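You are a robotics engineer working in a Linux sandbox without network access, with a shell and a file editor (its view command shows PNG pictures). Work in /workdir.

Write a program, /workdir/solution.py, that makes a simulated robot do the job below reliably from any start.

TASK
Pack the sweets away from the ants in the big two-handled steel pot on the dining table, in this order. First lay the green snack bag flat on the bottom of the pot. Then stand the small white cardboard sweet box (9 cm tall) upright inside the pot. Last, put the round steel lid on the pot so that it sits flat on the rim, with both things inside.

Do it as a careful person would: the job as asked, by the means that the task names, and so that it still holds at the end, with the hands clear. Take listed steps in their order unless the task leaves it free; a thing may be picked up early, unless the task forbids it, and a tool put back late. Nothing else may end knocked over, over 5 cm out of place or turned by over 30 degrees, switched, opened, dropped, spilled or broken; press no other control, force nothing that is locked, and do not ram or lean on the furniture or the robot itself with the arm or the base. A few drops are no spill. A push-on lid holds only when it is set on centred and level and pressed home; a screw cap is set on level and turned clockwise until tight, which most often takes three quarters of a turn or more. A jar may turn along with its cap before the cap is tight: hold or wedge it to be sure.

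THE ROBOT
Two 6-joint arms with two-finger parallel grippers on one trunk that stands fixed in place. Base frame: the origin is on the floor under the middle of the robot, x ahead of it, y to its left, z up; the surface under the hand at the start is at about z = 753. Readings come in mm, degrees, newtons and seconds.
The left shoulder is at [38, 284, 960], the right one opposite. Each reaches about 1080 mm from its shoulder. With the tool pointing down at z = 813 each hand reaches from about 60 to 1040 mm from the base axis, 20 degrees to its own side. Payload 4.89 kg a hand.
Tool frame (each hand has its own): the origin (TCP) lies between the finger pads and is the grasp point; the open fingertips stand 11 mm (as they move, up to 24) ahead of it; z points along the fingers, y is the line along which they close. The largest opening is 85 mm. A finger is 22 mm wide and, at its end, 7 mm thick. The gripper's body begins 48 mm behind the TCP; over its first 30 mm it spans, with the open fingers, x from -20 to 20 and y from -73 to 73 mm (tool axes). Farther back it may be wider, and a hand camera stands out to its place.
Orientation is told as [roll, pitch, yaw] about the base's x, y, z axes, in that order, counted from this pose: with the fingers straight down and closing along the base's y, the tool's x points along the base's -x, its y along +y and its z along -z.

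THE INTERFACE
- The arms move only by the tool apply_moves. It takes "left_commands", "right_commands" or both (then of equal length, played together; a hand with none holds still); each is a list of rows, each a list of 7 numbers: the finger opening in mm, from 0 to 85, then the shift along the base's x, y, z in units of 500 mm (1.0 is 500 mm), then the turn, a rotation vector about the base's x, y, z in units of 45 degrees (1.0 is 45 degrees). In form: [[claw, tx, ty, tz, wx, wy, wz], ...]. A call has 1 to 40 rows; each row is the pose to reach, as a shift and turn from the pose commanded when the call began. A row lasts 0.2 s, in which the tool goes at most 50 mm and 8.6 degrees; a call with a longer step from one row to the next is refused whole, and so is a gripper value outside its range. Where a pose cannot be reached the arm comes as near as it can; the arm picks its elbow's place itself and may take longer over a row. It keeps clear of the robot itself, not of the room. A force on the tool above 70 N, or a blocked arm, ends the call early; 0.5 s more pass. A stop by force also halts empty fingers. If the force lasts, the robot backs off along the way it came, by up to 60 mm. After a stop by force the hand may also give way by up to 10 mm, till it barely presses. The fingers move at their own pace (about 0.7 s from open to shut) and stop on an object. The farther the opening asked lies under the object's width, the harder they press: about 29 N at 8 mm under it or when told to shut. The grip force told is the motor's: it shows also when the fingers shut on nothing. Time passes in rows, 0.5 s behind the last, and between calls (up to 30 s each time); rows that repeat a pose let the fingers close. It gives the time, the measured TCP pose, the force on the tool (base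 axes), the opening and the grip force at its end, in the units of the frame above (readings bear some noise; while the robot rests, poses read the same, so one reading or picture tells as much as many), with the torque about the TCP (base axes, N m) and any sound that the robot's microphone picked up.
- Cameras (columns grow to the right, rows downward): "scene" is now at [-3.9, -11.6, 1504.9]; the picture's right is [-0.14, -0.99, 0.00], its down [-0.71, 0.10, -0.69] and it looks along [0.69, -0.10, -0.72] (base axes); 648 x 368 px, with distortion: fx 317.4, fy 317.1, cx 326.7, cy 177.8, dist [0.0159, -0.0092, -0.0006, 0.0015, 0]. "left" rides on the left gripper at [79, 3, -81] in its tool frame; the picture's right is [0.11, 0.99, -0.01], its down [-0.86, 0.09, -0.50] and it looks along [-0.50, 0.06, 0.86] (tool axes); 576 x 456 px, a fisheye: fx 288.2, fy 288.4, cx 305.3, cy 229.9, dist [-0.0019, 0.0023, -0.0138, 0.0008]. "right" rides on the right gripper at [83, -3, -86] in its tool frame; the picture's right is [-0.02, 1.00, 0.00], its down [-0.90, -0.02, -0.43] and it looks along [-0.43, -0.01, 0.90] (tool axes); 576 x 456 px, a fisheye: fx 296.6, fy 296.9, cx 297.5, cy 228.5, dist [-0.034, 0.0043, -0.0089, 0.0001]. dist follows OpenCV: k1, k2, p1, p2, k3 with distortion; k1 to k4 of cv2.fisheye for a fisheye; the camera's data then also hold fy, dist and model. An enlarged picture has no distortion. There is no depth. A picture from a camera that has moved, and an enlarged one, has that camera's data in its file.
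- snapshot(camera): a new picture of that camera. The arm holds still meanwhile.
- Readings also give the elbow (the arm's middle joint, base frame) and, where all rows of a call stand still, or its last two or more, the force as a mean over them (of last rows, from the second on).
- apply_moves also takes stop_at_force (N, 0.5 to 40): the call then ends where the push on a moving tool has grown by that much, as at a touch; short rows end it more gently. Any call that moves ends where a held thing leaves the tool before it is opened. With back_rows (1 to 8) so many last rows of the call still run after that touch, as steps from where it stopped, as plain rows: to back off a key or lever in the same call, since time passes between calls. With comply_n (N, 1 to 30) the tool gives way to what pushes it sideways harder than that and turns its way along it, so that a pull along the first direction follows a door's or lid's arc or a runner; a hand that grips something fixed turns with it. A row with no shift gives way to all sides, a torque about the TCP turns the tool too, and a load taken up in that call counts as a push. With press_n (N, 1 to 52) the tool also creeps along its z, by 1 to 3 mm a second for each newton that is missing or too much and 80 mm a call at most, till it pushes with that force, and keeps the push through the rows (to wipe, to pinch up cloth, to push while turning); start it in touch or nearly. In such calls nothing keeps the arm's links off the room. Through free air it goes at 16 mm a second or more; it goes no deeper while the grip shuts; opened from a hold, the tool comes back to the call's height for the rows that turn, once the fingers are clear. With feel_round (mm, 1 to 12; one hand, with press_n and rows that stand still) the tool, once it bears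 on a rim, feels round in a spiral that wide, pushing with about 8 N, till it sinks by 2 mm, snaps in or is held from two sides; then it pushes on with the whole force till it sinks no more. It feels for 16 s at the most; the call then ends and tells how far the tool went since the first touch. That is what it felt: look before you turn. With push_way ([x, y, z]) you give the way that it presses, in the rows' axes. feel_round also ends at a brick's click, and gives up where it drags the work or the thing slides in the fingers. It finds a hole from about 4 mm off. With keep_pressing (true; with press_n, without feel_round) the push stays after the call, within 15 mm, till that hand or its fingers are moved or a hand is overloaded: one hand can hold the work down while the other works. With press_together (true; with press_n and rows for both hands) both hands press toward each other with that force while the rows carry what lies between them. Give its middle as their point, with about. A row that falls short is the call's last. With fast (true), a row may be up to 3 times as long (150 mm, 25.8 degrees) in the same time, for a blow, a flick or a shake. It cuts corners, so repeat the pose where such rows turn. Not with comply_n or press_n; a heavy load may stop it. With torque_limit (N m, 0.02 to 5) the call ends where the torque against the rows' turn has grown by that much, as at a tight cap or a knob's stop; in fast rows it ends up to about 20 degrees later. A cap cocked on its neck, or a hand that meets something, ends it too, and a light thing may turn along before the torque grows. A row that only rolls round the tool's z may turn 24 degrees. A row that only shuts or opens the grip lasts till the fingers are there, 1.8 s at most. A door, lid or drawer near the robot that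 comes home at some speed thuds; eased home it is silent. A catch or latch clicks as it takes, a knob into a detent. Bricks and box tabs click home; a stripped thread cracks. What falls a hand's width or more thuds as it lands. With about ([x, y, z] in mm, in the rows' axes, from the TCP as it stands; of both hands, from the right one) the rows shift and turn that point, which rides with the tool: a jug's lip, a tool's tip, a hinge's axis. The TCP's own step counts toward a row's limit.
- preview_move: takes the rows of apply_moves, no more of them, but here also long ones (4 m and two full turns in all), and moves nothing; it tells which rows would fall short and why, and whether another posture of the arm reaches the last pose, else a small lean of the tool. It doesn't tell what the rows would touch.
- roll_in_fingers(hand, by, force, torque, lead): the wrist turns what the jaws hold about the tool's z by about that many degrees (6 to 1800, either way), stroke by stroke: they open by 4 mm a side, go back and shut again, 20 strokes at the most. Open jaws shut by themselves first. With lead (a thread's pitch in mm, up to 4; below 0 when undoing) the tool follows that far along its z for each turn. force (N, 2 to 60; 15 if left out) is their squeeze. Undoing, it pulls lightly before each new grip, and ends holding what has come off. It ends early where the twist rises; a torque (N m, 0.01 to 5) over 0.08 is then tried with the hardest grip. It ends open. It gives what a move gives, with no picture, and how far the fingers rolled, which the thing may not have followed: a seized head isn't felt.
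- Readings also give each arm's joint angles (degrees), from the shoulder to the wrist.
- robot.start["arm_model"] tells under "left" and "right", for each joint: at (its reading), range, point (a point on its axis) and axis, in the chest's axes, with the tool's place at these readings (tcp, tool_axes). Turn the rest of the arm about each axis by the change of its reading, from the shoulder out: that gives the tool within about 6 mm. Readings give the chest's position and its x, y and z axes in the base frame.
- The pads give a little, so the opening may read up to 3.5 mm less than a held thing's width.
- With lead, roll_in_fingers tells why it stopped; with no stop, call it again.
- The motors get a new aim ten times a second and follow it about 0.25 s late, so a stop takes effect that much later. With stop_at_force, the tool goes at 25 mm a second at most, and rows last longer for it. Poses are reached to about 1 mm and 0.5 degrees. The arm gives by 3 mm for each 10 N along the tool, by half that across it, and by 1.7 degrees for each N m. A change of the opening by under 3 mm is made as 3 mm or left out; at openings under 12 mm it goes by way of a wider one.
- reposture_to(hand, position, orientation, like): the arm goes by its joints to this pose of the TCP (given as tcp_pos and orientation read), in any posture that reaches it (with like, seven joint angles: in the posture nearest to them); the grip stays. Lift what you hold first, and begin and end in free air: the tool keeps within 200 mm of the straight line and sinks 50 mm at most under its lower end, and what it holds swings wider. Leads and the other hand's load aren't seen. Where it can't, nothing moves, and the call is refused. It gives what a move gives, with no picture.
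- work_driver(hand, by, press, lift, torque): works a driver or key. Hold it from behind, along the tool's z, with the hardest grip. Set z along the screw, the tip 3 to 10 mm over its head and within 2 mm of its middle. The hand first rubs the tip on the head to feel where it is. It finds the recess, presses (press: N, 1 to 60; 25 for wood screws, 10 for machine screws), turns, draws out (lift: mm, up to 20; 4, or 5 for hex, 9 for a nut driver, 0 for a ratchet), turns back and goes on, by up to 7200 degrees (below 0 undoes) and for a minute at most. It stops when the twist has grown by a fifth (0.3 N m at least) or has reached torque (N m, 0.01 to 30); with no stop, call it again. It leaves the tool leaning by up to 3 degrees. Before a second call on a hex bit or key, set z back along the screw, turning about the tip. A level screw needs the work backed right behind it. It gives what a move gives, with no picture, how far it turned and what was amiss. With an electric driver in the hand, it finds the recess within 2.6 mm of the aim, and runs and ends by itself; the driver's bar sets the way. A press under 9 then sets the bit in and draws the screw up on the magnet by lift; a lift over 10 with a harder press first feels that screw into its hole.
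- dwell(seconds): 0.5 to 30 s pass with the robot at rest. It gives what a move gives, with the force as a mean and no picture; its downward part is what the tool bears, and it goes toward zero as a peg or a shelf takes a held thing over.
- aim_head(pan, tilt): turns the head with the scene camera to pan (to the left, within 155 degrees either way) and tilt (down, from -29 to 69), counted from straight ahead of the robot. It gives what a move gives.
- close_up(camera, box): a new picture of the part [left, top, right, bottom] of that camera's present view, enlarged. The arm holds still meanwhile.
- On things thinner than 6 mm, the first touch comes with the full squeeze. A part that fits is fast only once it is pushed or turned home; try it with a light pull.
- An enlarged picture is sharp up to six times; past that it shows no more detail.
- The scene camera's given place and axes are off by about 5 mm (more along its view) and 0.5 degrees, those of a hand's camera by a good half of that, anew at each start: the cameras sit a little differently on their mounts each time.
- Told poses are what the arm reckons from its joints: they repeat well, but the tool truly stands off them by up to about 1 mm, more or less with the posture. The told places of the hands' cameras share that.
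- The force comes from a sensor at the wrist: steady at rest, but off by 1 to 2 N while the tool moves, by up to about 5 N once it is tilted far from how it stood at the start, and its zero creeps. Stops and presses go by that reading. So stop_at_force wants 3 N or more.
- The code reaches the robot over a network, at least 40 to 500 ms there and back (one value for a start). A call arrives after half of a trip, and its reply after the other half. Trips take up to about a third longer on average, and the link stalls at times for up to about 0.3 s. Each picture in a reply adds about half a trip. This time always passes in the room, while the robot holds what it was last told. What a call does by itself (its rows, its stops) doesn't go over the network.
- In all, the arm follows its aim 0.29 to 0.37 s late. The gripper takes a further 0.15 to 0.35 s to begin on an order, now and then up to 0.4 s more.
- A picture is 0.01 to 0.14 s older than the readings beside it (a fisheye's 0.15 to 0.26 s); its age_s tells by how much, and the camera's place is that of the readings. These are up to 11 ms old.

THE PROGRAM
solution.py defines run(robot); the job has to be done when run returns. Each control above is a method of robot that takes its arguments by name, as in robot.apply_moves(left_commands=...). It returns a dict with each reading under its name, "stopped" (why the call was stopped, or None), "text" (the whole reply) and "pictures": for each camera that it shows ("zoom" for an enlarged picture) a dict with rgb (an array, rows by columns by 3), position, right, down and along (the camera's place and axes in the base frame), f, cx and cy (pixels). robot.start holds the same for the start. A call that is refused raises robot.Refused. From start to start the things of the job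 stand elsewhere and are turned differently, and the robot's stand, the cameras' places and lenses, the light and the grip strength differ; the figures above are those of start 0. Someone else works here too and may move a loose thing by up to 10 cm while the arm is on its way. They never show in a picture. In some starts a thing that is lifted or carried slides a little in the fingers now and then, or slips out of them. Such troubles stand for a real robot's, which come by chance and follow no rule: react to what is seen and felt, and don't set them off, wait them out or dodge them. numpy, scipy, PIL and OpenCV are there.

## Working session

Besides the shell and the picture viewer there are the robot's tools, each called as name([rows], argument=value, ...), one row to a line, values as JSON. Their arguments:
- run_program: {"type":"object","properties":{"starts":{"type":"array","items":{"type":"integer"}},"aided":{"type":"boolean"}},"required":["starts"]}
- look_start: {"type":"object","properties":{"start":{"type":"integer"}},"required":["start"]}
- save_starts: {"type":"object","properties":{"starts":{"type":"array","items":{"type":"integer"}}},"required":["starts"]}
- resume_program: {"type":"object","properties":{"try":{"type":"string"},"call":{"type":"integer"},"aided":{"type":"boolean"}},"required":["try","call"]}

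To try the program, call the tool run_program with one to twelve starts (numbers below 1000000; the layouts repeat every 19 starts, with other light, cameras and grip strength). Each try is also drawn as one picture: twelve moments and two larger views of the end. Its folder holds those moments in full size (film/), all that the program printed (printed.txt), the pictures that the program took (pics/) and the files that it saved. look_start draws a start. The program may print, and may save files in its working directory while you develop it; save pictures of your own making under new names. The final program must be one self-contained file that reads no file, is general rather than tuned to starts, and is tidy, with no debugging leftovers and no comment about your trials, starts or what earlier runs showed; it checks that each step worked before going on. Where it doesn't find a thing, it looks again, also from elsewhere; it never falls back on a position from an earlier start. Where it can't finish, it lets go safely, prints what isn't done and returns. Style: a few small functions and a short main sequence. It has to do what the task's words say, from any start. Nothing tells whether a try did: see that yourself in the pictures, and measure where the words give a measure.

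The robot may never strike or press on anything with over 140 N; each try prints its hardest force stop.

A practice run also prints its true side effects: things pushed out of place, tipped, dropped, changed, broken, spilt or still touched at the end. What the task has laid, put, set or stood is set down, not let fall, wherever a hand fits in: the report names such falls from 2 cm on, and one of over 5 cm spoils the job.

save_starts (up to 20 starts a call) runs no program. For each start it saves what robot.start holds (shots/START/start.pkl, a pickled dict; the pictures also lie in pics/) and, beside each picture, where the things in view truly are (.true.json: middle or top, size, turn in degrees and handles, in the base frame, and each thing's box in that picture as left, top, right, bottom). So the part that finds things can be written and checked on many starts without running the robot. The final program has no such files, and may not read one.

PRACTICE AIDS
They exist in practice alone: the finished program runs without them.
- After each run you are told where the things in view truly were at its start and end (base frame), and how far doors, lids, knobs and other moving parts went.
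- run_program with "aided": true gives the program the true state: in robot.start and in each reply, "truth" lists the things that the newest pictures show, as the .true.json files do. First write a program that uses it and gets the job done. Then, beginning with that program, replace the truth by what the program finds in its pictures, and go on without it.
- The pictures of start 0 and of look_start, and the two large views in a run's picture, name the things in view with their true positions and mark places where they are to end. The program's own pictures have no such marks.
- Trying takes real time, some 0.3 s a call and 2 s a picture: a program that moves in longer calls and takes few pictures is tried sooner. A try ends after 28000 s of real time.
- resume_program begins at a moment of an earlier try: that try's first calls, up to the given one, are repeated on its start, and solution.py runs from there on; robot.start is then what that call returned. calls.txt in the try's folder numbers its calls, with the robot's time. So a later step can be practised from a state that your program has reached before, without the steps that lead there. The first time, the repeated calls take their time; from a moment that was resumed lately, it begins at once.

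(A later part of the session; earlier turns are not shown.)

run_program(starts=[212,213,214,215,216,217,218,219,220,221,222,223], aided=true)

```text
start 212: the program ran to its end; ended at 760 s after 315 calls; force stops 1, the hardest at 70 N; side effects: none; picture: runs/053_start212/film.png
truly, at the start (base frame, mm): coconut candy bag middle [479.0, -9.0, 770.0]; sweet box middle [458.0, -116.0, 799.0], turned 163.0 degrees; pot lid middle [507.0, 264.0, 778.0], turned 95.0 degrees; stock pot middle [781.0, 158.0, 831.0], turned 99.0 degrees; vitamin tub middle [638.0, -179.0, 928.0], turned 145.0 degrees; milk powder tin middle [642.0, -182.0, 833.0], turned 144.0 degrees; tea box middle [471.0, -284.0, 796.0], turned 112.0 degrees; small glass middle [477.0, -353.0, 799.0], turned 83.0 degrees; tea glass middle [739.0, -69.0, 811.0], turned 82.0 degrees
truly, at the end (base frame, mm): pot lid middle [790.0, 189.0, 928.0], turned 100.0 degrees; stock pot middle [790.0, 189.0, 831.0], turned 96.0 degrees; small glass middle [477.0, -353.0, 799.0], turned 83.0 degrees; tea box middle [471.0, -284.0, 796.0], turned 112.0 degrees
Trouble: the left hand met something on its way.
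Trouble: the bag stayed on the table.
Trouble: the load slipped out of the fingers.
Trouble: the load slipped out of the fingers.
Trouble: the load slipped out of the fingers.
Done.

start 213: the program ran to its end; ended at 604 s after 214 calls; force stops 0; side effects: none; picture: runs/053_start213/film.png
truly, at the start (base frame, mm): coconut candy bag middle [577.0, -40.0, 757.0]; sweet box middle [564.0, -182.0, 785.0], turned 115.0 degrees; pot lid middle [587.0, 220.0, 765.0], turned 94.0 degrees; stock pot middle [871.0, 129.0, 818.0], turned 104.0 degrees; vitamin tub middle [722.0, -255.0, 918.0], turned 85.0 degrees; tea box middle [570.0, -316.0, 783.0], turned 104.0 degrees; milk powder tin middle [722.0, -260.0, 820.0], turned 85.0 degrees
truly, at the end (base frame, mm): pot lid middle [871.0, 129.0, 915.0], turned 96.0 degrees; stock pot middle [871.0, 129.0, 818.0], turned 104.0 degrees; small glass middle [578.0, -384.0, 786.0], turned 84.0 degrees
Trouble: the load slipped out of the fingers.
Trouble: forced drop.
Done.

start 214: the program ran to its end; ended at 511 s after 216 calls; force stops 0; side effects: gum box tipped; gum box was dropped, not set down; sweet box was let fall 19 cm into its place; picture: runs/053_start214/film.png
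truly, at the start (base frame, mm): coconut candy bag middle [566.0, -221.0, 767.0]; sweet box middle [581.0, -338.0, 796.0], turned -152.0 degrees; pot lid middle [634.0, 24.0, 775.0], turned 87.0 degrees; stock pot middle [889.0, -115.0, 828.0], turned 94.0 degrees; vitamin tub middle [747.0, -453.0, 933.0], turned 46.0 degrees; milk powder tin middle [743.0, -456.0, 832.0], turned 46.0 degrees; tea box middle [499.0, -487.0, 794.0], turned 76.0 degrees; tea glass middle [852.0, -345.0, 808.0], turned 63.0 degrees; small glass middle [494.0, -558.0, 796.0], turned 71.0 degrees
truly, at the end (base frame, mm): coconut candy bag middle [909.0, -111.0, 772.0]; sweet box middle [753.0, -78.0, 777.0], turned 161.0 degrees; pot lid middle [634.0, 24.0, 775.0], turned 87.0 degrees; stock pot middle [889.0, -115.0, 828.0], turned 94.0 degrees; tea box middle [499.0, -487.0, 794.0], turned 76.0 degrees; small glass middle [494.0, -558.0, 796.0], turned 71.0 degrees; vitamin tub middle [747.0, -453.0, 933.0], turned 46.0 degrees
Trouble: forced drop.
Trouble: no hand can get at the box and bring it to the pot.
Trouble: no hand can get at the box and bring it to the pot.
Trouble: no hand can get at the box and bring it to the pot.
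Trouble: no hand can get at the box and bring it to the pot.
Trouble: no hand can get at the box and bring it to the pot.
Trouble: no hand can get at the box and bring it to the pot.
Trouble: no hand can get at the box and bring it to the pot.
Trouble: no hand can get at the box and bring it to the pot.
Not done: stand the box upright in the pot; put the lid flat on the pot's rim

start 215: the program ran to its end; ended at 606 s after 242 calls; force stops 0; side effects: none; picture: runs/053_start215/film.png
truly, at the start (base frame, mm): coconut candy bag middle [592.0, -93.0, 765.0]; sweet box middle [602.0, -301.0, 796.0], turned 155.0 degrees; pot lid middle [644.0, 152.0, 773.0], turned 108.0 degrees; stock pot middle [901.0, 41.0, 826.0], turned 74.0 degrees; vitamin tub middle [725.0, -321.0, 924.0], turned 88.0 degrees; milk powder tin middle [724.0, -326.0, 828.0], turned 88.0 degrees; tea box middle [556.0, -370.0, 794.0], turned 94.0 degrees; tea glass middle [823.0, -242.0, 806.0], turned 114.0 degrees; small glass middle [562.0, -436.0, 794.0], turned 78.0 degrees
truly, at the end (base frame, mm): pot lid middle [903.0, 40.0, 923.0], turned 110.0 degrees; stock pot middle [901.0, 41.0, 826.0], turned 74.0 degrees; small glass middle [562.0, -436.0, 794.0], turned 78.0 degrees; tea box middle [556.0, -370.0, 794.0], turned 94.0 degrees; vitamin tub middle [725.0, -321.0, 924.0], turned 88.0 degrees
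Trouble: the load slipped out of the fingers.
Trouble: forced drop.
Trouble: the load slipped out of the fingers.
Done.

start 216: the program ran to its end; ended at 533 s after 212 calls; force stops 0; side effects: none; picture: runs/053_start216/film.png
truly, at the start (base frame, mm): coconut candy bag middle [484.0, -205.0, 770.0]; sweet box middle [460.0, -343.0, 800.0], turned -74.0 degrees; pot lid middle [531.0, 46.0, 778.0], turned 79.0 degrees; stock pot middle [806.0, -58.0, 831.0], turned 98.0 degrees; vitamin tub middle [594.0, -426.0, 936.0], turned 138.0 degrees; milk powder tin middle [598.0, -429.0, 836.0], turned 138.0 degrees; tea glass middle [761.0, -313.0, 811.0], turned 125.0 degrees; tea box middle [450.0, -483.0, 798.0], turned 94.0 degrees; small glass middle [476.0, -548.0, 799.0], turned 107.0 degrees; omelette plate middle [879.0, -416.0, 770.0], turned 92.0 degrees
truly, at the end (base frame, mm): coconut candy bag middle [826.0, -61.0, 775.0]; pot lid middle [806.0, -59.0, 928.0], turned 61.0 degrees; stock pot middle [806.0, -58.0, 831.0], turned 98.0 degrees; vitamin tub middle [594.0, -426.0, 936.0], turned 138.0 degrees; tea box middle [450.0, -483.0, 798.0], turned 94.0 degrees; milk powder tin middle [598.0, -429.0, 836.0], turned 138.0 degrees; small glass middle [476.0, -548.0, 799.0], turned 107.0 degrees
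Trouble: forced drop.
Done.

start 217: the program ran to its end; ended at 625 s after 214 calls; force stops 0; side effects: none; picture: runs/053_start217/film.png
truly, at the start (base frame, mm): coconut candy bag middle [550.0, -181.0, 757.0]; sweet box middle [522.0, -331.0, 787.0], turned -94.0 degrees; pot lid middle [580.0, 76.0, 764.0], turned 78.0 degrees; stock pot middle [864.0, -37.0, 818.0], turned 110.0 degrees; vitamin tub middle [724.0, -416.0, 926.0], turned 138.0 degrees; milk powder tin middle [728.0, -419.0, 825.0], turned 138.0 degrees; tea box middle [527.0, -451.0, 784.0], turned 98.0 degrees; tea glass middle [768.0, -282.0, 798.0], turned 107.0 degrees; small glass middle [530.0, -525.0, 786.0], turned 80.0 degrees
truly, at the end (base frame, mm): coconut candy bag middle [884.0, -36.0, 762.0]; pot lid middle [864.0, -38.0, 915.0], turned 60.0 degrees; stock pot middle [864.0, -37.0, 818.0], turned 110.0 degrees; vitamin tub middle [724.0, -416.0, 926.0], turned 138.0 degrees; tea box middle [527.0, -451.0, 784.0], turned 98.0 degrees; small glass middle [530.0, -525.0, 786.0], turned 80.0 degrees
Trouble: forced drop.
Done.

start 218: the program ran to its end; ended at 530 s after 211 calls; force stops 0; side effects: none; picture: runs/053_start218/film.png
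truly, at the start (base frame, mm): coconut candy bag middle [576.0, -86.0, 773.0]; sweet box middle [561.0, -249.0, 802.0], turned -110.0 degrees; pot lid middle [593.0, 168.0, 781.0], turned 114.0 degrees; stock pot middle [898.0, 76.0, 835.0], turned 89.0 degrees; vitamin tub middle [736.0, -306.0, 943.0], turned 53.0 degrees; tea box middle [563.0, -351.0, 800.0], turned 120.0 degrees; milk powder tin middle [733.0, -310.0, 841.0], turned 53.0 degrees; small glass middle [571.0, -430.0, 802.0], turned 82.0 degrees
truly, at the end (base frame, mm): pot lid middle [898.0, 75.0, 931.0], turned 114.0 degrees; stock pot middle [898.0, 76.0, 835.0], turned 89.0 degrees; small glass middle [571.0, -430.0, 802.0], turned 82.0 degrees; tea box middle [563.0, -351.0, 800.0], turned 120.0 degrees; vitamin tub middle [736.0, -306.0, 943.0], turned 53.0 degrees
Trouble: forced drop.
Trouble: the load slipped out of the fingers.
Done.

start 219: the program ran to its end; ended at 584 s after 212 calls; force stops 0; side effects: gum box was dropped, not set down; sweet box was let fall 17 cm into its place; picture: runs/053_start219/film.png
truly, at the start (base frame, mm): coconut candy bag middle [573.0, -169.0, 755.0]; sweet box middle [685.0, -242.0, 783.0], turned -155.0 degrees; pot lid middle [605.0, 99.0, 763.0], turned 107.0 degrees; stock pot middle [875.0, 8.0, 816.0], turned 103.0 degrees; vitamin tub middle [817.0, -376.0, 916.0], turned 137.0 degrees; milk powder tin middle [820.0, -379.0, 819.0], turned 137.0 degrees; tea glass middle [796.0, -231.0, 796.0], turned 138.0 degrees; tea box middle [569.0, -447.0, 781.0], turned 106.0 degrees; small glass middle [595.0, -513.0, 784.0], turned 94.0 degrees; omelette plate middle [986.0, -343.0, 755.0], turned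 98.0 degrees
truly, at the end (base frame, mm): pot lid middle [875.0, 7.0, 913.0], turned 111.0 degrees; stock pot middle [875.0, 8.0, 816.0], turned 103.0 degrees; tea box middle [569.0, -447.0, 781.0], turned 106.0 degrees; small glass middle [595.0, -513.0, 784.0], turned 94.0 degrees
Trouble: forced drop.
Done.

start 220: the program ran to its end; ended at 485 s after 184 calls; force stops 0; side effects: none; picture: runs/053_start220/film.png
truly, at the start (base frame, mm): coconut candy bag middle [483.0, -240.0, 770.0]; sweet box middle [519.0, -444.0, 801.0], turned 101.0 degrees; pot lid middle [552.0, 5.0, 777.0], turned 90.0 degrees; stock pot middle [813.0, -151.0, 831.0], turned 94.0 degrees; vitamin tub middle [654.0, -500.0, 932.0], turned 41.0 degrees; milk powder tin middle [650.0, -503.0, 834.0], turned 40.0 degrees; tea box middle [415.0, -511.0, 798.0], turned 87.0 degrees; tea glass middle [752.0, -364.0, 811.0], turned 68.0 degrees; small glass middle [413.0, -577.0, 798.0], turned 72.0 degrees
truly, at the end (base frame, mm): coconut candy bag middle [819.0, -166.0, 777.0]; sweet box middle [848.0, -81.0, 806.0], turned 154.0 degrees; pot lid middle [813.0, -151.0, 927.0], turned 66.0 degrees; stock pot middle [813.0, -151.0, 831.0], turned 94.0 degrees; vitamin tub middle [654.0, -500.0, 932.0], turned 41.0 degrees; tea box middle [415.0, -511.0, 798.0], turned 87.0 degrees; small glass middle [413.0, -577.0, 798.0], turned 72.0 degrees; milk powder tin middle [650.0, -503.0, 834.0], turned 40.0 degrees
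Trouble: forced drop.
Trouble: the load slipped out of the fingers.
Done.

start 221: the program ran to its end; ended at 930 s after 349 calls; force stops 0; side effects: none; picture: runs/053_start221/film.png
truly, at the start (base frame, mm): coconut candy bag middle [502.0, -109.0, 757.0]; sweet box middle [528.0, -318.0, 785.0], turned 65.0 degrees; pot lid middle [526.0, 144.0, 764.0], turned 96.0 degrees; stock pot middle [800.0, 57.0, 818.0], turned 77.0 degrees; vitamin tub middle [658.0, -333.0, 919.0], turned 73.0 degrees; milk powder tin middle [656.0, -338.0, 821.0], turned 72.0 degrees; tea glass middle [773.0, -178.0, 798.0], turned 98.0 degrees; tea box middle [488.0, -388.0, 782.0], turned 98.0 degrees; small glass middle [542.0, -442.0, 785.0], turned 33.0 degrees
truly, at the end (base frame, mm): pot lid middle [800.0, 56.0, 914.0], turned 106.0 degrees; stock pot middle [800.0, 57.0, 818.0], turned 77.0 degrees; vitamin tub middle [658.0, -333.0, 919.0], turned 73.0 degrees; tea box middle [488.0, -388.0, 782.0], turned 98.0 degrees; small glass middle [542.0, -442.0, 785.0], turned 33.0 degrees
Trouble: forced drop.
Trouble: the bag stayed on the table.
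Trouble: the bag stayed on the table.
Trouble: the bag stayed on the table.
Trouble: the lid is no longer where it was.
Done.

start 222: the program ran to its end; ended at 954 s after 423 calls; force stops 0; side effects: none; picture: runs/053_start222/film.png
truly, at the start (base frame, mm): coconut candy bag middle [497.0, -225.0, 755.0]; sweet box middle [453.0, -391.0, 785.0], turned 154.0 degrees; pot lid middle [557.0, 28.0, 762.0], turned 105.0 degrees; stock pot middle [809.0, -72.0, 816.0], turned 84.0 degrees; vitamin tub middle [684.0, -399.0, 919.0], turned 99.0 degrees; milk powder tin middle [685.0, -404.0, 820.0], turned 99.0 degrees; tea glass middle [777.0, -321.0, 796.0], turned 85.0 degrees; tea box middle [463.0, -503.0, 783.0], turned 94.0 degrees; small glass middle [490.0, -570.0, 783.0], turned 80.0 degrees; omelette plate middle [892.0, -438.0, 755.0], turned 92.0 degrees
truly, at the end (base frame, mm): coconut candy bag middle [692.0, -215.0, 760.0]; sweet box middle [453.0, -391.0, 785.0], turned 154.0 degrees; pot lid middle [557.0, 28.0, 762.0], turned 105.0 degrees; stock pot middle [809.0, -72.0, 816.0], turned 84.0 degrees; vitamin tub middle [684.0, -399.0, 919.0], turned 99.0 degrees; tea box middle [463.0, -503.0, 783.0], turned 94.0 degrees; small glass middle [490.0, -570.0, 783.0], turned 80.0 degrees
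Trouble: no hand can get at the bag and bring it to the pot.
Trouble: no hand can get at the bag and bring it to the pot.
Trouble: no hand can get at the bag and bring it to the pot.
Trouble: the bag stayed on the table.
Trouble: the bag is no longer where it was.
Trouble: the bag stayed on the table.
Trouble: the bag stayed on the table.
Trouble: the bag stayed on the table.
Trouble: the bag stayed on the table.
Not done: lay the bag flat in the pot; stand the box upright in the pot; put the lid flat on the pot's rim

start 223: the program ran to its end; ended at 653 s after 226 calls; force stops 0; side effects: none; picture: runs/053_start223/film.png
truly, at the start (base frame, mm): coconut candy bag middle [493.0, -21.0, 765.0]; sweet box middle [548.0, -168.0, 796.0], turned -97.0 degrees; pot lid middle [511.0, 235.0, 773.0], turned 101.0 degrees; stock pot middle [815.0, 142.0, 826.0], turned 95.0 degrees; vitamin tub middle [648.0, -241.0, 931.0], turned 92.0 degrees; milk powder tin middle [648.0, -245.0, 831.0], turned 92.0 degrees; tea box middle [483.0, -298.0, 793.0], turned 118.0 degrees; small glass middle [517.0, -361.0, 794.0], turned 63.0 degrees; tea glass middle [787.0, -92.0, 806.0], turned 55.0 degrees
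truly, at the end (base frame, mm): pot lid middle [814.0, 142.0, 923.0], turned 103.0 degrees; stock pot middle [815.0, 142.0, 826.0], turned 95.0 degrees; vitamin tub middle [648.0, -241.0, 931.0], turned 92.0 degrees; small glass middle [517.0, -361.0, 794.0], turned 63.0 degrees; tea box middle [483.0, -298.0, 793.0], turned 118.0 degrees
Trouble: forced drop.
Done.
```

```bash
cd /workdir && wc -l src/* && cat src/4*.py src/5_job.py
```

```text
  119 src/1_geom.py
  162 src/2_vision.py
  147 src/3_things.py
  165 src/4_arm.py
  427 src/5_job.py
 1020 total


# ---------------------------------------------------------------- the arms

Posture = collections.namedtuple('Posture', 'heading stretch twist joints')


class Arm:
    """One arm with its gripper and camera."""

    MAX_STRETCH = 800

    def __init__(self, robot, name):
        self.robot, self.name, self.side = robot, name, 1 if name == 'left' else -1
        self.base = np.add(robot.start['chest position'], robot.start['arm_model'][name]['point'][0])
        self.rest = np.array([420, 500 * self.side, TABLE_HEIGHT + 420, 0, 0, 0])
        self.reply, self.width = robot.start, OPEN
        self.camera_error, self.table = np.zeros(6), None
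        self.taken_at = None

    def read(self, key):
        return self.reply[f'{self.name}_{key}']

    @property
    def pose(self):
        return np.r_[self.read('tcp_pos'), self.read('orientation')]

    def posture(self, pose):
        """At the pose(s): the arm's heading, its stretch, its last joint's angle and the middles of its three wrist joints."""
        frame = tool_axes(pose[..., 3:])
        wrist = pose[..., :3] - 242 * frame[..., 2] - self.base
        heading = bearing(wrist) + self.side * np.degrees(np.arcsin(134 / np.maximum(135, flat_length(wrist))))
        across = way(heading + 90)
        link = unit(np.cross(frame[..., 2], across))
        joints = np.stack([wrist, wrist - 100 * link, wrist - 100 * link + 134 * self.side * across])
        twist = np.degrees(np.arctan2(-(link * frame[..., 1]).sum(-1), -(link * frame[..., 0]).sum(-1)))
        return Posture(heading, np.linalg.norm(joints[2], axis=-1), twist, self.base + joints)

    def reaches(self, pose, headroom=0):
        _, stretch, twist, joints = self.posture(shifted(pose, headroom * UP))
        return (stretch < self.MAX_STRETCH) & (flat_length(joints[0] - self.base) > 250) & (abs(twist) < 155)

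    def leaned(self, pose, pivot=(0, 0, 0)):
        """The pose, with the hand leaned toward the shoulder about a tool point as far as the reach demands."""
        point = placed(pose, [pivot])[0]
        for lean in range(0, 60, 2):
            turn = turn_about(lean * way(bearing(point - self.base) - 90)) * turn_of(pose[3:])
            leaned = pose_with(point, pivot, angles_of(turn))
            if self.posture(leaned).stretch < self.MAX_STRETCH - 5:
                break
        return leaned

    def unwound(self, pose):
        """The pose as position, lean and yaw, with the yaw counted as the wrist can turn."""
        heading, _, twist, _ = self.posture(pose)
        turn = turn_of(pose[3:])
        yaw = 2 * np.degrees(np.arctan2(*turn.as_quat()[2:]))
        lean = (turn * turn_about(-yaw * UP)).as_rotvec(degrees=True)
        return np.r_[pose[:3], lean[:2], heading + twist + wrap(yaw - heading - twist)]

    def play(self, poses, widths, slack=8, **options):
        """Go through the poses, one row each. Returns False where a touch stopped the hand."""
        for first in range(0, len(poses), 40):
            start, part = self.pose, poses[first:first + 40]
            turns = (turn_of(part[:, 3:]) * turn_of(start[3:]).inv()).as_rotvec(degrees=True)
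            rows = np.c_[widths[first:first + 40], (part - start)[:, :3] / 500, turns / 45]
            self.reply = self.robot.apply_moves(**{f'{self.name}_commands': rows.tolist()}, **options)
            self.width = rows[-1, 0]
            if 'left the tool' in str(self.reply['stopped']):
                self.taken_at = None
                raise Trouble('the load slipped out of the fingers')
            if self.reply['stopped']:
                return False
            require(np.linalg.norm((self.pose - part[-1])[:3]) < slack, f'the {self.name} hand fell short of its goal')
        return True

    def path(self, start, goals, step):
        """The poses, one a row, that lead through the goals in straight lines."""
        path = [self.unwound(start)]
        for goal in map(self.unwound, goals):
            change = goal - path[-1]
            count = max(np.linalg.norm(change[:3]) / step, (np.hypot(*change[3:5]) + abs(change[5])) / 8)
            path.extend(np.linspace(path[-1], goal, int(count) + 2)[1:])
        path = np.array(path[1:])
        path[:, 3:] = angles_of(turn_about(path[:, 3:] * [1, 1, 0]) * turn_about(path[:, 3:] * UP))
        return path

    def glide(self, *goals, width=None, step=40, **options):
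        """Go through the goals. Returns False where a touch stopped the hand."""
        path = self.path(self.pose, goals, step)
        return self.play(path, [self.width if width is None else width] * len(path), **options)

    def move(self, *goals, **options):
        require(self.glide(*goals, **options), f'the {self.name} hand met something on its way')

    def above(self, pose, height=CLEAR_HEIGHT):
        return self.leaned(np.r_[pose[:2], max(pose[2], height), pose[3:]])

    def travel(self, goal, height=CLEAR_HEIGHT, **options):
        """Go up to a clear height, across and down to the goal."""
        self.move(self.above(self.pose, height), self.above(goal, height), goal, **options)

    def approach(self, goal, width):
        """Come down among the things on the table slowly, ready to stop at a touch."""
        self.travel(self.above(goal), width=width)
        self.move(goal, step=10, stop_at_force=8)

    def touch_down(self, lowest):
        """Creep to the lowest pose until two touches in a row come at the same height."""
        height = np.inf
        for _ in range(5):
            require(not self.glide(lowest, step=0.8, stop_at_force=3.5), 'nothing was felt under the hand')
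            if abs(self.pose[2] - height) < 1.5:
                break
            height = self.pose[2]

    def grip(self, width):
        self.play(np.array([self.pose] * 3), [width] * 3)
        return self.read('width')

    def nip(self):
        """Hold film lightly, as a hard squeeze crumples it. The jaws stop a little differently each time."""
        for most in (4, 4, 4, 4, 4, 4, 6, 6, 9, 9, 12, 12):
            force = self.read('finger_force')
            if 0.45 < force < most:
                return
            width = np.clip(self.width + 0.08 * np.sign(force - 1), NIP - 0.3, NIP + 0.3)
            self.grip(NIP + 5)
            self.grip(width)
        self.grip(0)

    def set_down(self, pose, width):
        """Set the load down by touch at about this pose, open and draw back."""
        self.move(shifted(pose, 40 * UP), shifted(pose, 22 * UP), step=5, stop_at_force=7)
        self.touch_down(shifted(pose, -10 * UP))
        self.release(width)

    def release(self, width):
        self.taken_at = None
        self.grip(width)
        self.move(shifted(self.pose, 55 * UP), step=8)

    def withdraw(self):
        """Put back what the hand still holds and go to the rest pose, out of the other arm's way."""
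        if self.taken_at is not None:
            self.travel(self.leaned(shifted(self.taken_at, 120 * UP)), CARRY_HEIGHT, step=20)
            self.glide(self.taken_at, step=4, stop_at_force=5)
            self.release(min(self.read('width') + 25, OPEN))
        if np.linalg.norm(self.pose - self.rest) > 10:
            self.travel(self.rest)

    def view(self):
        view = View(self.robot.snapshot(camera=self.name)['pictures'][self.name], self.camera_error)
        view.hide_hand(self.pose, self.read('width'))
        return view

    def survey(self, point, stations):
        """Pictures of a point from stations given as (distance, turn, roll, pitch)."""
        views = []
        for distance, turn, roll, pitch in stations:
            sight = HAND_CAMERA + distance * np.array([-0.2, 0, 0.98])
            angles = angles_of(turn_of([roll, pitch, bearing(point - self.base)]) * turn_about(turn * UP))
            self.travel(self.leaned(pose_with(point, sight, angles), sight), width=OPEN, slack=200)
            views.append(self.view())
        return views


# ---------------------------------------------------------------- looking around

AROUND = [(330, 0, 0, 0), (330, 0, 22, -5), (330, 0, 0, -28), (330, 0, -22, -5)]
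INTO_POT = [(250, -50, 12, 0), (250, 50, -12, 0), (300, 0, 0, 0)]


class Job:
    """The robot and what it has seen. `bag`, `box` and `lid` are set only while they are in or on the pot."""

    def __init__(self, robot):
        self.robot, self.arms = robot, [Arm(robot, 'left'), Arm(robot, 'right')]
        self.table, self.pan, self.overview = TABLE_HEIGHT, None, None
        self.pot = self.pot_from_head = self.bag = self.box = self.lid = None
        self.lid_place = self.free_place = self.box_as_set = None
        self.doubted, self.tried, self.pinches = [], collections.defaultdict(list), 0

    def on_table(self, thing):
        return np.r_[thing[:2], self.table]

    @property
    def floor(self):
        return self.on_table(self.pot) + POT_FLOOR * UP

    def nearest(self, thing):
        return min(self.arms, key=lambda arm: flat_length(thing[:3] - arm.base))

    def make_way(self, arm=None):
        """Withdraw every arm but the given one."""
        for other in self.arms:
            if other is not arm:
                other.withdraw()
        return arm

    def head_view(self, pan=0):
        if pan != self.pan:
            self.robot.aim_head(pan=pan, tilt=46)
            self.pan = pan
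        return View(self.robot.close_up(camera='scene', box=[144, 58, 504, 268])['pictures']['zoom'], np.zeros(6))

    def leads(self, see, name):
        """Places worth a closer look: where the head camera sees the thing, then where a hand's does from high up."""
        for pan in (0, -25, 25):
            if pan:
                self.make_way()
            found = see([self.head_view(pan) if pan else self.overview], self.on_table(720 * way(pan)), 480)
            if found is not None:
                yield self.on_table(found)
        for place in map(self.on_table, itertools.product((550, 800), (-400, -130, 140))):
            found = see(self.make_way(self.nearest(place)).survey(place + 120 * UP, AROUND), place, 200)
            if found is not None:
                yield self.on_table(found)
        raise Lost(f'the {name} was not found')

    def locate(self, see, name, height=90, stations=AROUND):
        """A thing's values, with the hand camera's views that show it."""
        for near in self.leads(see, name):
            for _ in range(2):
                views = self.make_way(self.nearest(near)).survey(near + height * UP, stations)
                found = see(views, near, 130)
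                if found is None:
                    break
                if flat_length(found[:3] - near) < 60:
                    return found, views
                near = self.on_table(found)

    def calibrate(self, arm):
        """Find the table's height and the hand camera's mounting error from views of the lid."""
        stations = [(290, -85, 0, 0), (330, 0, 0, -25), (290, 85, 0, 0), (400, 0, 20 * arm.side, 12)]
        for near in self.leads(see_lid, 'lid'):
            arm.camera_error[:] = 0
            views = self.make_way(arm).survey(near, stations)
            guess = np.r_[match(views, near, 130, lid_shape)[0][1], LID_RADIUS, 0, 0]
            lid, support = fit(views, lid_outline, guess, [20, 20, 15, 3, 0.02, 0.02], (12, 8, 4, 2, 2), calibrate=True)
            if support > 0.8:
                arm.table, self.lid_place = lid[2], lid[:3]
                self.table = np.mean([arm.table for arm in self.arms if arm.table])
                return

    def take_stock(self):
        """See where the pot stands and what is in it or on it."""
        self.make_way()
        self.overview = self.head_view()
        for arm in self.arms:
            if not arm.table:
                self.calibrate(arm)
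        rim, views = self.locate(see_pot, 'pot', POT_HEIGHT, INTO_POT)
        self.lid = see_lid(views, rim[:3], 120) if stands(self.box) else None
        if self.lid is None:
            self.pot, self.pot_from_head = rim, see_pot([self.overview], self.on_table(rim), 130)
            self.bag = see_bag(views, self.floor, 70)
            self.box = self.box_in_pot(views) if self.tried['box'] else None

    def box_in_pot(self, views):
        """In the shade the box is as grey as the steel; then its edges alone must show it where it was set down."""
        box = see_box(views, self.floor, 100)
        if box is not None or self.box_as_set is None:
            return box
        box, support = fit(views, box_outline, self.box_as_set, [5, 5, 1, 8, 0.3, 0.3, 0.3, 2, 2], (7, 5, 3, 2))
        return box if support > 0.5 else None

    def obstacles(self, views, thing):
        """Points on the upper edges of the pot and of what stands round a thing."""
        return np.vstack([standing_edges(views, self.on_table(thing), 300), circle(self.pot[:3], self.pot[3] - 2, 150)[0]])

    def confirm(self, name, view, outline, thing, light=1.0, least=0.6):
        """Make sure that a thing is still where it was measured. A place that was doubted and measured again stands."""
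        now, support = fit([view], outline, thing, [4, 4, 2] + [0.5] * (len(thing) - 3), (6, 5, 3), light)
        measured_again = any(np.linalg.norm(thing[:3] - place) < 3 for place in self.doubted)
        if (support < least or flat_length(now - thing) > 9) and not measured_again:
            self.doubted.append(thing[:3])
            raise Trouble(f'the {name} is no longer where it was')

    def confirm_pot(self, head_view):
        if self.pot_from_head is not None:
            self.confirm('pot', head_view, near_rim, self.pot_from_head, light=0.2, least=0.45)

    def choose(self, name, plans):
        """The best of the plans (merit, arm, grasp, ...). A grasp like one that was tried before counts for less."""
        def merit(plan):
            alike = [np.linalg.norm(tool_axes(plan[2][3:]) - axes) < 0.2 for axes in self.tried[name]]
            return plan[0] - 2 * sum(alike) ** 3

        best = max(plans, key=merit, default=None)
        require(best, f'no hand can get at the {name} and bring it to the pot')
        self.tried[name].append(tool_axes(best[2][3:]))
        self.make_way(best[1])
        return best[1:]


def gap(points, obstacles):
    """How far the points stay from the obstacles, sideways or above them."""
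    offsets = points[:, None] - obstacles
    return np.maximum(flat_length(offsets), offsets[..., 2]).min()


def room(arm, pose, width, obstacles):
    """How far hand and wrist stay from the obstacles."""
    wrist = chain(arm.posture(pose).joints, 25)
    return min(gap(placed(pose, hand_outline(width)), obstacles), gap(wrist, obstacles) - WRIST_RADIUS)


def room_in_pot(points, pot):
    """How far each set of points stays from the pot's wall and rim."""
    inside, above = pot[3] - POT_WALL - flat_length(points - pot[:3]), points[..., 2] - pot[2]
    return np.where(above < 0, inside, np.hypot(np.maximum(inside, 0), above)).min(-1)


# ---------------------------------------------------------------- the bag

PINCH_WIDTH, PINCH_LEAN, PINCH_DEPTH = 32, 52, 13

# The fingertips' way into the pot: distance from its middle toward the robot, height over its floor, lean.
# The hanging bag's far end meets the floor by the far wall, then the held end is drawn back and down.
LAYING = [(10, 295, 36), (0, 165, 35), (-65, 146, 34), (-66, 137, 34), (-32, 126, 34), (0, 113, 30), (20, 96, 18),
          (30, 72, 8), (35, 49, 1)]


def pinch_pose(point, heading, flip, lean, width):
    """The pose with the lower fingertip at the point and the hand leaned toward the heading."""
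    return pose_with(point, [0, flip * width / 2, tip(width)], [-flip * lean, 0, heading - 90 * flip])


def laying_path(job, arm, flip, shortening=0):
    """The poses along LAYING, kept clear of the rim, for a bag that creases have shortened by that share."""
    heading, path = bearing(-job.floor), []
    for distance, height, lean in LAYING:
        height -= min(height, BAG_LENGTH) * shortening
        pose = pinch_pose(job.floor + distance * way(heading) + height * UP, heading, flip, lean, 0)
        pose = arm.leaned(pose, [0, 0, tip(0)])
        path.append(shifted(pose, min(room_in_pot(placed(pose, hand_outline(0)), job.pot) - 6, 0) * way(heading)))


def bag_plans(job, bag, obstacles):
    """The ways to pinch a seal that stands off the table. Over the lid, the leaning hand is sure to find room."""
    middles, _, normals = bag_sides(bag)
    obstacles = obstacles[off_bag(bag, obstacles) > 5]
    for arm, end, flip in itertools.product(job.arms, (1, 3), (1, -1)):
        seal, outward = job.on_table(middles[end]), normals[end]
        grasp = pinch_pose(seal + 10 * outward + 6 * UP, bearing(outward), flip, PINCH_LEAN, PINCH_WIDTH)
        free = room(arm, grasp, PINCH_WIDTH, obstacles)
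        if free > 5 and arm.reaches(grasp, 110) and arm.reaches(laying_path(job, arm, flip)).all():
            merit = min(free, 40) + 15 * outward @ unit(job.lid_place - seal) + 15 * (arm is job.nearest(job.pot))
            droop = max(job.table + 13 - middles[end, 2], 0)
            yield merit - 12 * droop - abs(arm.posture(grasp).twist) / 50, arm, grasp, seal, outward, flip


def pinch_bag(job, arm, bag, seal, outward, flip):
    """Feel for the table beside the seal, slide one finger under the seal (deeper at each new try) and close on it."""
    def pose(distance, height, width=PINCH_WIDTH, lean=PINCH_LEAN):
        return pinch_pose(seal + distance * outward + height * UP, bearing(outward), flip, lean, width)

    arm.approach(pose(10, 45), PINCH_WIDTH)
    job.confirm('bag', arm.view(), bag_outline, bag)
    arm.move(pose(10, 12), step=5, stop_at_force=5)
    arm.touch_down(pose(10, -6))
    height = arm.pose[2] - pose(10, 0)[2] + 2
    arm.move(pose(10, height))
    job.confirm('bag', arm.view(), bag_outline, bag)
    depth = PINCH_DEPTH + 5 * min(job.pinches, 3)
    job.pinches += 1
    arm.move(pose(-depth, height), step=4)
    widths = [26, 26, 20, 20, 14, 14, 8, 8, NIP, NIP, NIP, NIP]
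    arm.play(np.array([pose(-depth, height + 9 * (1 - width / PINCH_WIDTH), width) for width in widths]), widths)
    arm.nip()
    arm.taken_at = arm.pose
    arm.move(pose(-20, 70, 0), pose(-45, 130, 0, 36), step=18)


def lay_bag(job):
    """lay the bag flat in the pot"""
    bag, views = job.locate(see_bag, 'bag', 60)
    if job.free_place is None:
        job.free_place = job.on_table(bag)
    arm, _, seal, outward, flip = job.choose('bag', bag_plans(job, bag, job.obstacles(views, bag)))
    over, lowered, *laying = laying_path(job, arm, flip, 0.12 * (job.pinches > 0))
    pinch_bag(job, arm, bag, seal, outward, flip)
    arm.travel(over, over[2], step=30)
    view = job.head_view()
    if see_bag([view], job.on_table(bag), 40) is not None:
        arm.taken_at = None
        raise Trouble('the bag stayed on the table')
    job.confirm_pot(view)
    arm.move(lowered, step=25)
    arm.move(*laying, step=12)
    arm.release(PINCH_WIDTH)


# ---------------------------------------------------------------- the box

GRIP_DEPTH = 12
BOX_SQUEEZE = 5.5  # Firm enough to carry the carton, light enough not to dent it.


def box_pose(held, turn, width, pitch, yaw):
    """The pose(s) that hold a box, turned so, at a point; pitch and yaw are the hand's against the box."""
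    hand = turn * turn_of(np.stack(np.broadcast_arrays(0, pitch, yaw), -1))
    return pose_with(held, [0, 0, tip(width) - 6], angles_of(hand))


def spot_in_pot(job, arm, size, pitch):
    """The pose with the most room in which to stand the box (width between the fingers, depth, grip height) beside the bag."""
    width, depth, height = size
    heading, radius, skew = (grid.ravel() for grid in np.meshgrid(range(0, 360, 8), range(56, 90, 3), [-15, 0, 15, 165, 180, 195]))
    feet = job.floor + radius[:, None] * way(heading)
    poses = box_pose(feet + height * UP, Rotation.identity(), width, pitch, heading + skew)
    reached = arm.reaches(poses, 60) & (arm.posture(poses).joints[..., 2].min(0) > CHAIR_HEIGHT + 25)
    if not reached.any():
        return -np.inf, None
    poses, feet = poses[reached], feet[reached]
    ring = chain(np.array([(1, 1, 0), (1, -1, 0), (-1, -1, 0), (-1, 1, 0), (1, 1, 0)]) * [depth / 2, width / 2, 0], 12)
    soles = placed(np.c_[feet, poses[:, 3:] * UP], ring)
    hands = placed(poses, hand_outline(width + 10))
    free = np.minimum.reduce([off_bag(job.bag, soles).min(-1), room_in_pot(soles, job.pot), room_in_pot(hands, job.pot)])
    return free.max(), poses[free.argmax()]


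def room_at_box(arm, grasp, width, obstacles):
    possible = tool_axes(grasp[3:])[2, 2] < -0.65 and arm.reaches(grasp, 80)
    return room(arm, grasp, width + 18, obstacles) - 4 if possible else -np.inf


def standing_plans(job, box, obstacles):
    """The ways to take the box by its top end. One that lies, or is hemmed in, is first stood where the bag was."""
    turn, height = box_turn(box), box[6] - GRIP_DEPTH
    held = box[:3] + turn.apply((height - box[6] / 2) * UP)
    stood_free = stands(box) and flat_length(box[:3] - job.free_place) < 30
    for arm, across, pitch in itertools.product(job.arms, (0, 1), [-65, -55, -45, *range(-32, 33, 8)]):
        width, depth = box[4 + across], box[5 - across]
        in_pot, spot = spot_in_pot(job, arm, (width, depth, height), pitch) if pitch > -45 else (-np.inf, None)
        outside = box_pose(job.free_place + height * UP, Rotation.identity(), width, pitch, bearing(job.free_place))
        for yaw in (90 - 90 * across, 270 - 90 * across):
            grasp = box_pose(held, turn, width, pitch, yaw)
            free = room_at_box(arm, grasp, width, obstacles)
            ease = min(free, 40) / 20 - abs(pitch) / 20 - abs(arm.posture(grasp).twist) / 200 + (arm is job.nearest(box))
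            if free > 1 and in_pot > 0:
                yield min(free, in_pot, 15) + ease, arm, grasp, width, spot
            if free > 1 and not stood_free and arm.reaches(outside, 60):
                yield min(free, 15) / 2 - 7 + ease, arm, grasp, width, outside


def clearing_plans(job, box, obstacles):
    """The ways to take a fallen box by its middle and lay it where the bag was, best with its top end toward the robot."""
    turn, pitches, skews = box_turn(box), [*range(-135, -59, 15), *range(60, 121, 15)], range(-22, 23, 11)
    for arm, yaw, pitch, skew, along in itertools.product(job.arms, range(0, 360, 90), pitches, skews, (0, 18, -18)):
        width, depth = box[[4, 5]] if yaw % 180 else box[[5, 4]]
        laid = turn_of([0, -90 * np.sign(pitch), bearing(job.free_place)]) * turn_about(-yaw * UP)
        grasp = box_pose(box[:3] + turn.apply(along * UP) + 4 * UP, turn, width, pitch, yaw + skew)
        spot = box_pose(job.free_place + laid.apply(along * UP) + (depth / 2 + 4) * UP, laid, width, pitch, yaw)
        lies_so = flat_length(box[:3] - job.free_place) < 30 and laid.apply(UP) @ turn.apply(UP) > 0.9
        free = room_at_box(arm, grasp, width, obstacles)
        if free > 0 and arm.reaches(spot, 60) and not lies_so:
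            ease = np.sign(pitch) - abs(skew) / 5 - (abs(along) + abs(abs(pitch) - 90)) / 20
            yield min(free, 20) / 2 - 17 + ease, arm, grasp, width, spot


def take(job, arm, name, outline, thing, grasp, width, squeeze):
    """Go down round a thing that is so wide, making sure that it is still there, grip it and lift it."""
    arm.approach(shifted(grasp, 35 * UP), width + 18)
    job.confirm(name, arm.view(), outline, thing)
    arm.move(grasp, step=5, stop_at_force=5)
    job.confirm(name, arm.view(), outline, thing)
    if not width - squeeze + 1.8 < arm.grip(width - squeeze) < width + 7:
        arm.release(width + 18)
        raise Trouble(f'the {name} is not in the fingers')
    arm.taken_at = grasp
    arm.move(shifted(grasp, 25 * UP), step=8)


def find_box(job):
    """The box, in the pot or on the table, and the obstacles round it."""
    if job.box is not None:
        return job.box, circle(job.pot[:3], job.pot[3] - POT_WALL, 150)[0]
    box, views = job.locate(see_box, 'box')
    if job.tried['box'] and stands(box) and not foot_is_darker(views, box):
        box[7] += 180  # It has fallen on its head.
    obstacles = job.obstacles(views, box)
    offsets = box_turn(box).inv().apply((obstacles - box[:3]) * [1, 1, 0])
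    margin = np.where(obstacles[:, 2:] < job.table + 50, 30, 11)  # Low edges close by come from the box's shadow.
    return box, obstacles[(abs(offsets) > box[4:7] / 2 + margin).any(1)]


def carry(job, arm, load, goal, obstacles):
    """Carry a load, given as points of the tool frame, no higher than the things on its way demand."""
    for height in np.arange(arm.pose[2] + 15, max(arm.pose[2], CARRY_HEIGHT) + 20, 20):
        start = arm.above(arm.pose, height)
        path = arm.path(start, [start, arm.above(goal, height)], 20)
        gaps = np.array([min(gap(placed(pose, load), obstacles), room(arm, pose, arm.width, obstacles)) for pose in path])
        wanted = np.clip(gaps[0] - 1 + 4 * np.arange(len(path)), 4, 18)
        if (gaps > wanted).all() and placed(path, load)[..., 2].min() > job.table + 35:
            break
    arm.travel(goal, height, step=30)


def bring_into_pot(job, arm, load, spot, obstacles):
    """Carry the box to just over its spot. It is raised over the rim only by the pot, away from the table's edge."""
    by_pot = job.floor + (POT_RADIUS + 90) * way(bearing(job.free_place - job.floor))
    if arm.pose[0] < by_pot[0]:
        carry(job, arm, load, np.r_[by_pot[:2], spot[2] + 40, spot[3:]], obstacles)
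    inward = 15 * way(bearing(job.floor - spot[:3]))
    carry(job, arm, load, arm.leaned(shifted(spot, 180 * UP + inward), [0, 0, 60]), obstacles)
    job.confirm_pot(job.head_view())
    arm.move(shifted(spot, 55 * UP + inward / 3), step=15)


def stood_up(box, grasp, spot):
    """The values of a box that was taken at one pose and stood at another."""
    carry = turn_of(spot[3:]) * turn_of(grasp[3:]).inv()
    return np.r_[spot[:3] + carry.apply(box[:3] - grasp[:3]), angles_of(carry * box_turn(box))[2], box[4:7], 0, 0]


def stand_box(job):
    """stand the box upright in the pot"""
    box, obstacles = find_box(job)
    plans = [*standing_plans(job, box, obstacles), *(() if stands(box) else clearing_plans(job, box, obstacles))]
    arm, grasp, width, spot = job.choose('box', plans)
    job.box_as_set = None
    take(job, arm, 'box', box_outline, box, grasp, width, BOX_SQUEEZE)
    load = (box_outline(box, grasp[:3])[0] - grasp[:3]) @ tool_axes(grasp[3:])
    if flat_length(spot[:3] - job.pot[:3]) < POT_RADIUS:
        bring_into_pot(job, arm, load, spot, obstacles)
        job.box_as_set = stood_up(box, grasp, spot)
    else:
        carry(job, arm, load, np.r_[spot[:2], grasp[2] + 40, grasp[3:]], obstacles)
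        carry(job, arm, load, shifted(spot, 55 * UP), obstacles)
    arm.set_down(spot, width + 10)


# ---------------------------------------------------------------- the lid

LID_HOVER, KNOB_SQUEEZE = 50, 12


def lid_plans(job, lid):
    def pose(lid):
        turn = turn_of([lid[4], lid[5], 0]) * turn_of([0, pitch, bearing(lid[:3] - arm.base)])
        return pose_with(on_lid(lid, KNOB_MIDDLE * UP), [0, 0, 9], angles_of(turn))

    for arm, pitch in itertools.product(job.arms, range(0, -40, -3)):
        grasp, seat = pose(lid), pose(np.r_[job.pot, 0, 0])
        if arm.reaches(grasp, 60) and arm.reaches(seat, LID_HOVER + 15) and arm.reaches(grasp, seat[2] - grasp[2] + LID_HOVER + 15):
            yield pitch + (arm is job.nearest(job.pot)), arm, grasp, seat


def lid_sits(job):
    return job.lid is not None and flat_length(job.lid[:3] - job.pot[:3]) < 4.5 and np.hypot(*job.lid[4:]) < 2.5


def put_lid(job):
    """put the lid flat on the pot's rim"""
    lid = job.lid if job.lid is not None else job.locate(see_lid, 'lid')[0]
    arm, grasp, seat = job.choose('lid', lid_plans(job, lid))
    take(job, arm, 'lid', lid_outline, lid, grasp, 2 * KNOB_RADIUS, KNOB_SQUEEZE)
    arm.travel(shifted(seat, LID_HOVER * UP), seat[2] + LID_HOVER, step=25)
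    job.confirm_pot(job.head_view())
    arm.set_down(seat, 70)


# ---------------------------------------------------------------- the job

ROUNDS = 22


def steps_left(job):
    """The steps whose result is not seen, in their order."""
    done = {lay_bag: job.bag is not None, stand_box: stands(job.box), put_lid: lid_sits(job)}
    return [step for step in done if not done[step]]


def run(robot):
    job = Job(robot)
    for rounds_left in reversed(range(ROUNDS)):
        try:
            job.take_stock()
            if not steps_left(job) or not rounds_left:
                break
            steps_left(job)[0](job)
        except (Trouble, robot.Refused) as trouble:
            print(f'Trouble: {trouble}.')
            if isinstance(trouble, Lost):
                break
    for arm in job.arms:
        with contextlib.suppress(Trouble, robot.Refused):
            arm.withdraw()
    print('Not done: ' + '; '.join(step.__doc__ for step in steps_left(job)) if steps_left(job) else 'Done.')
```

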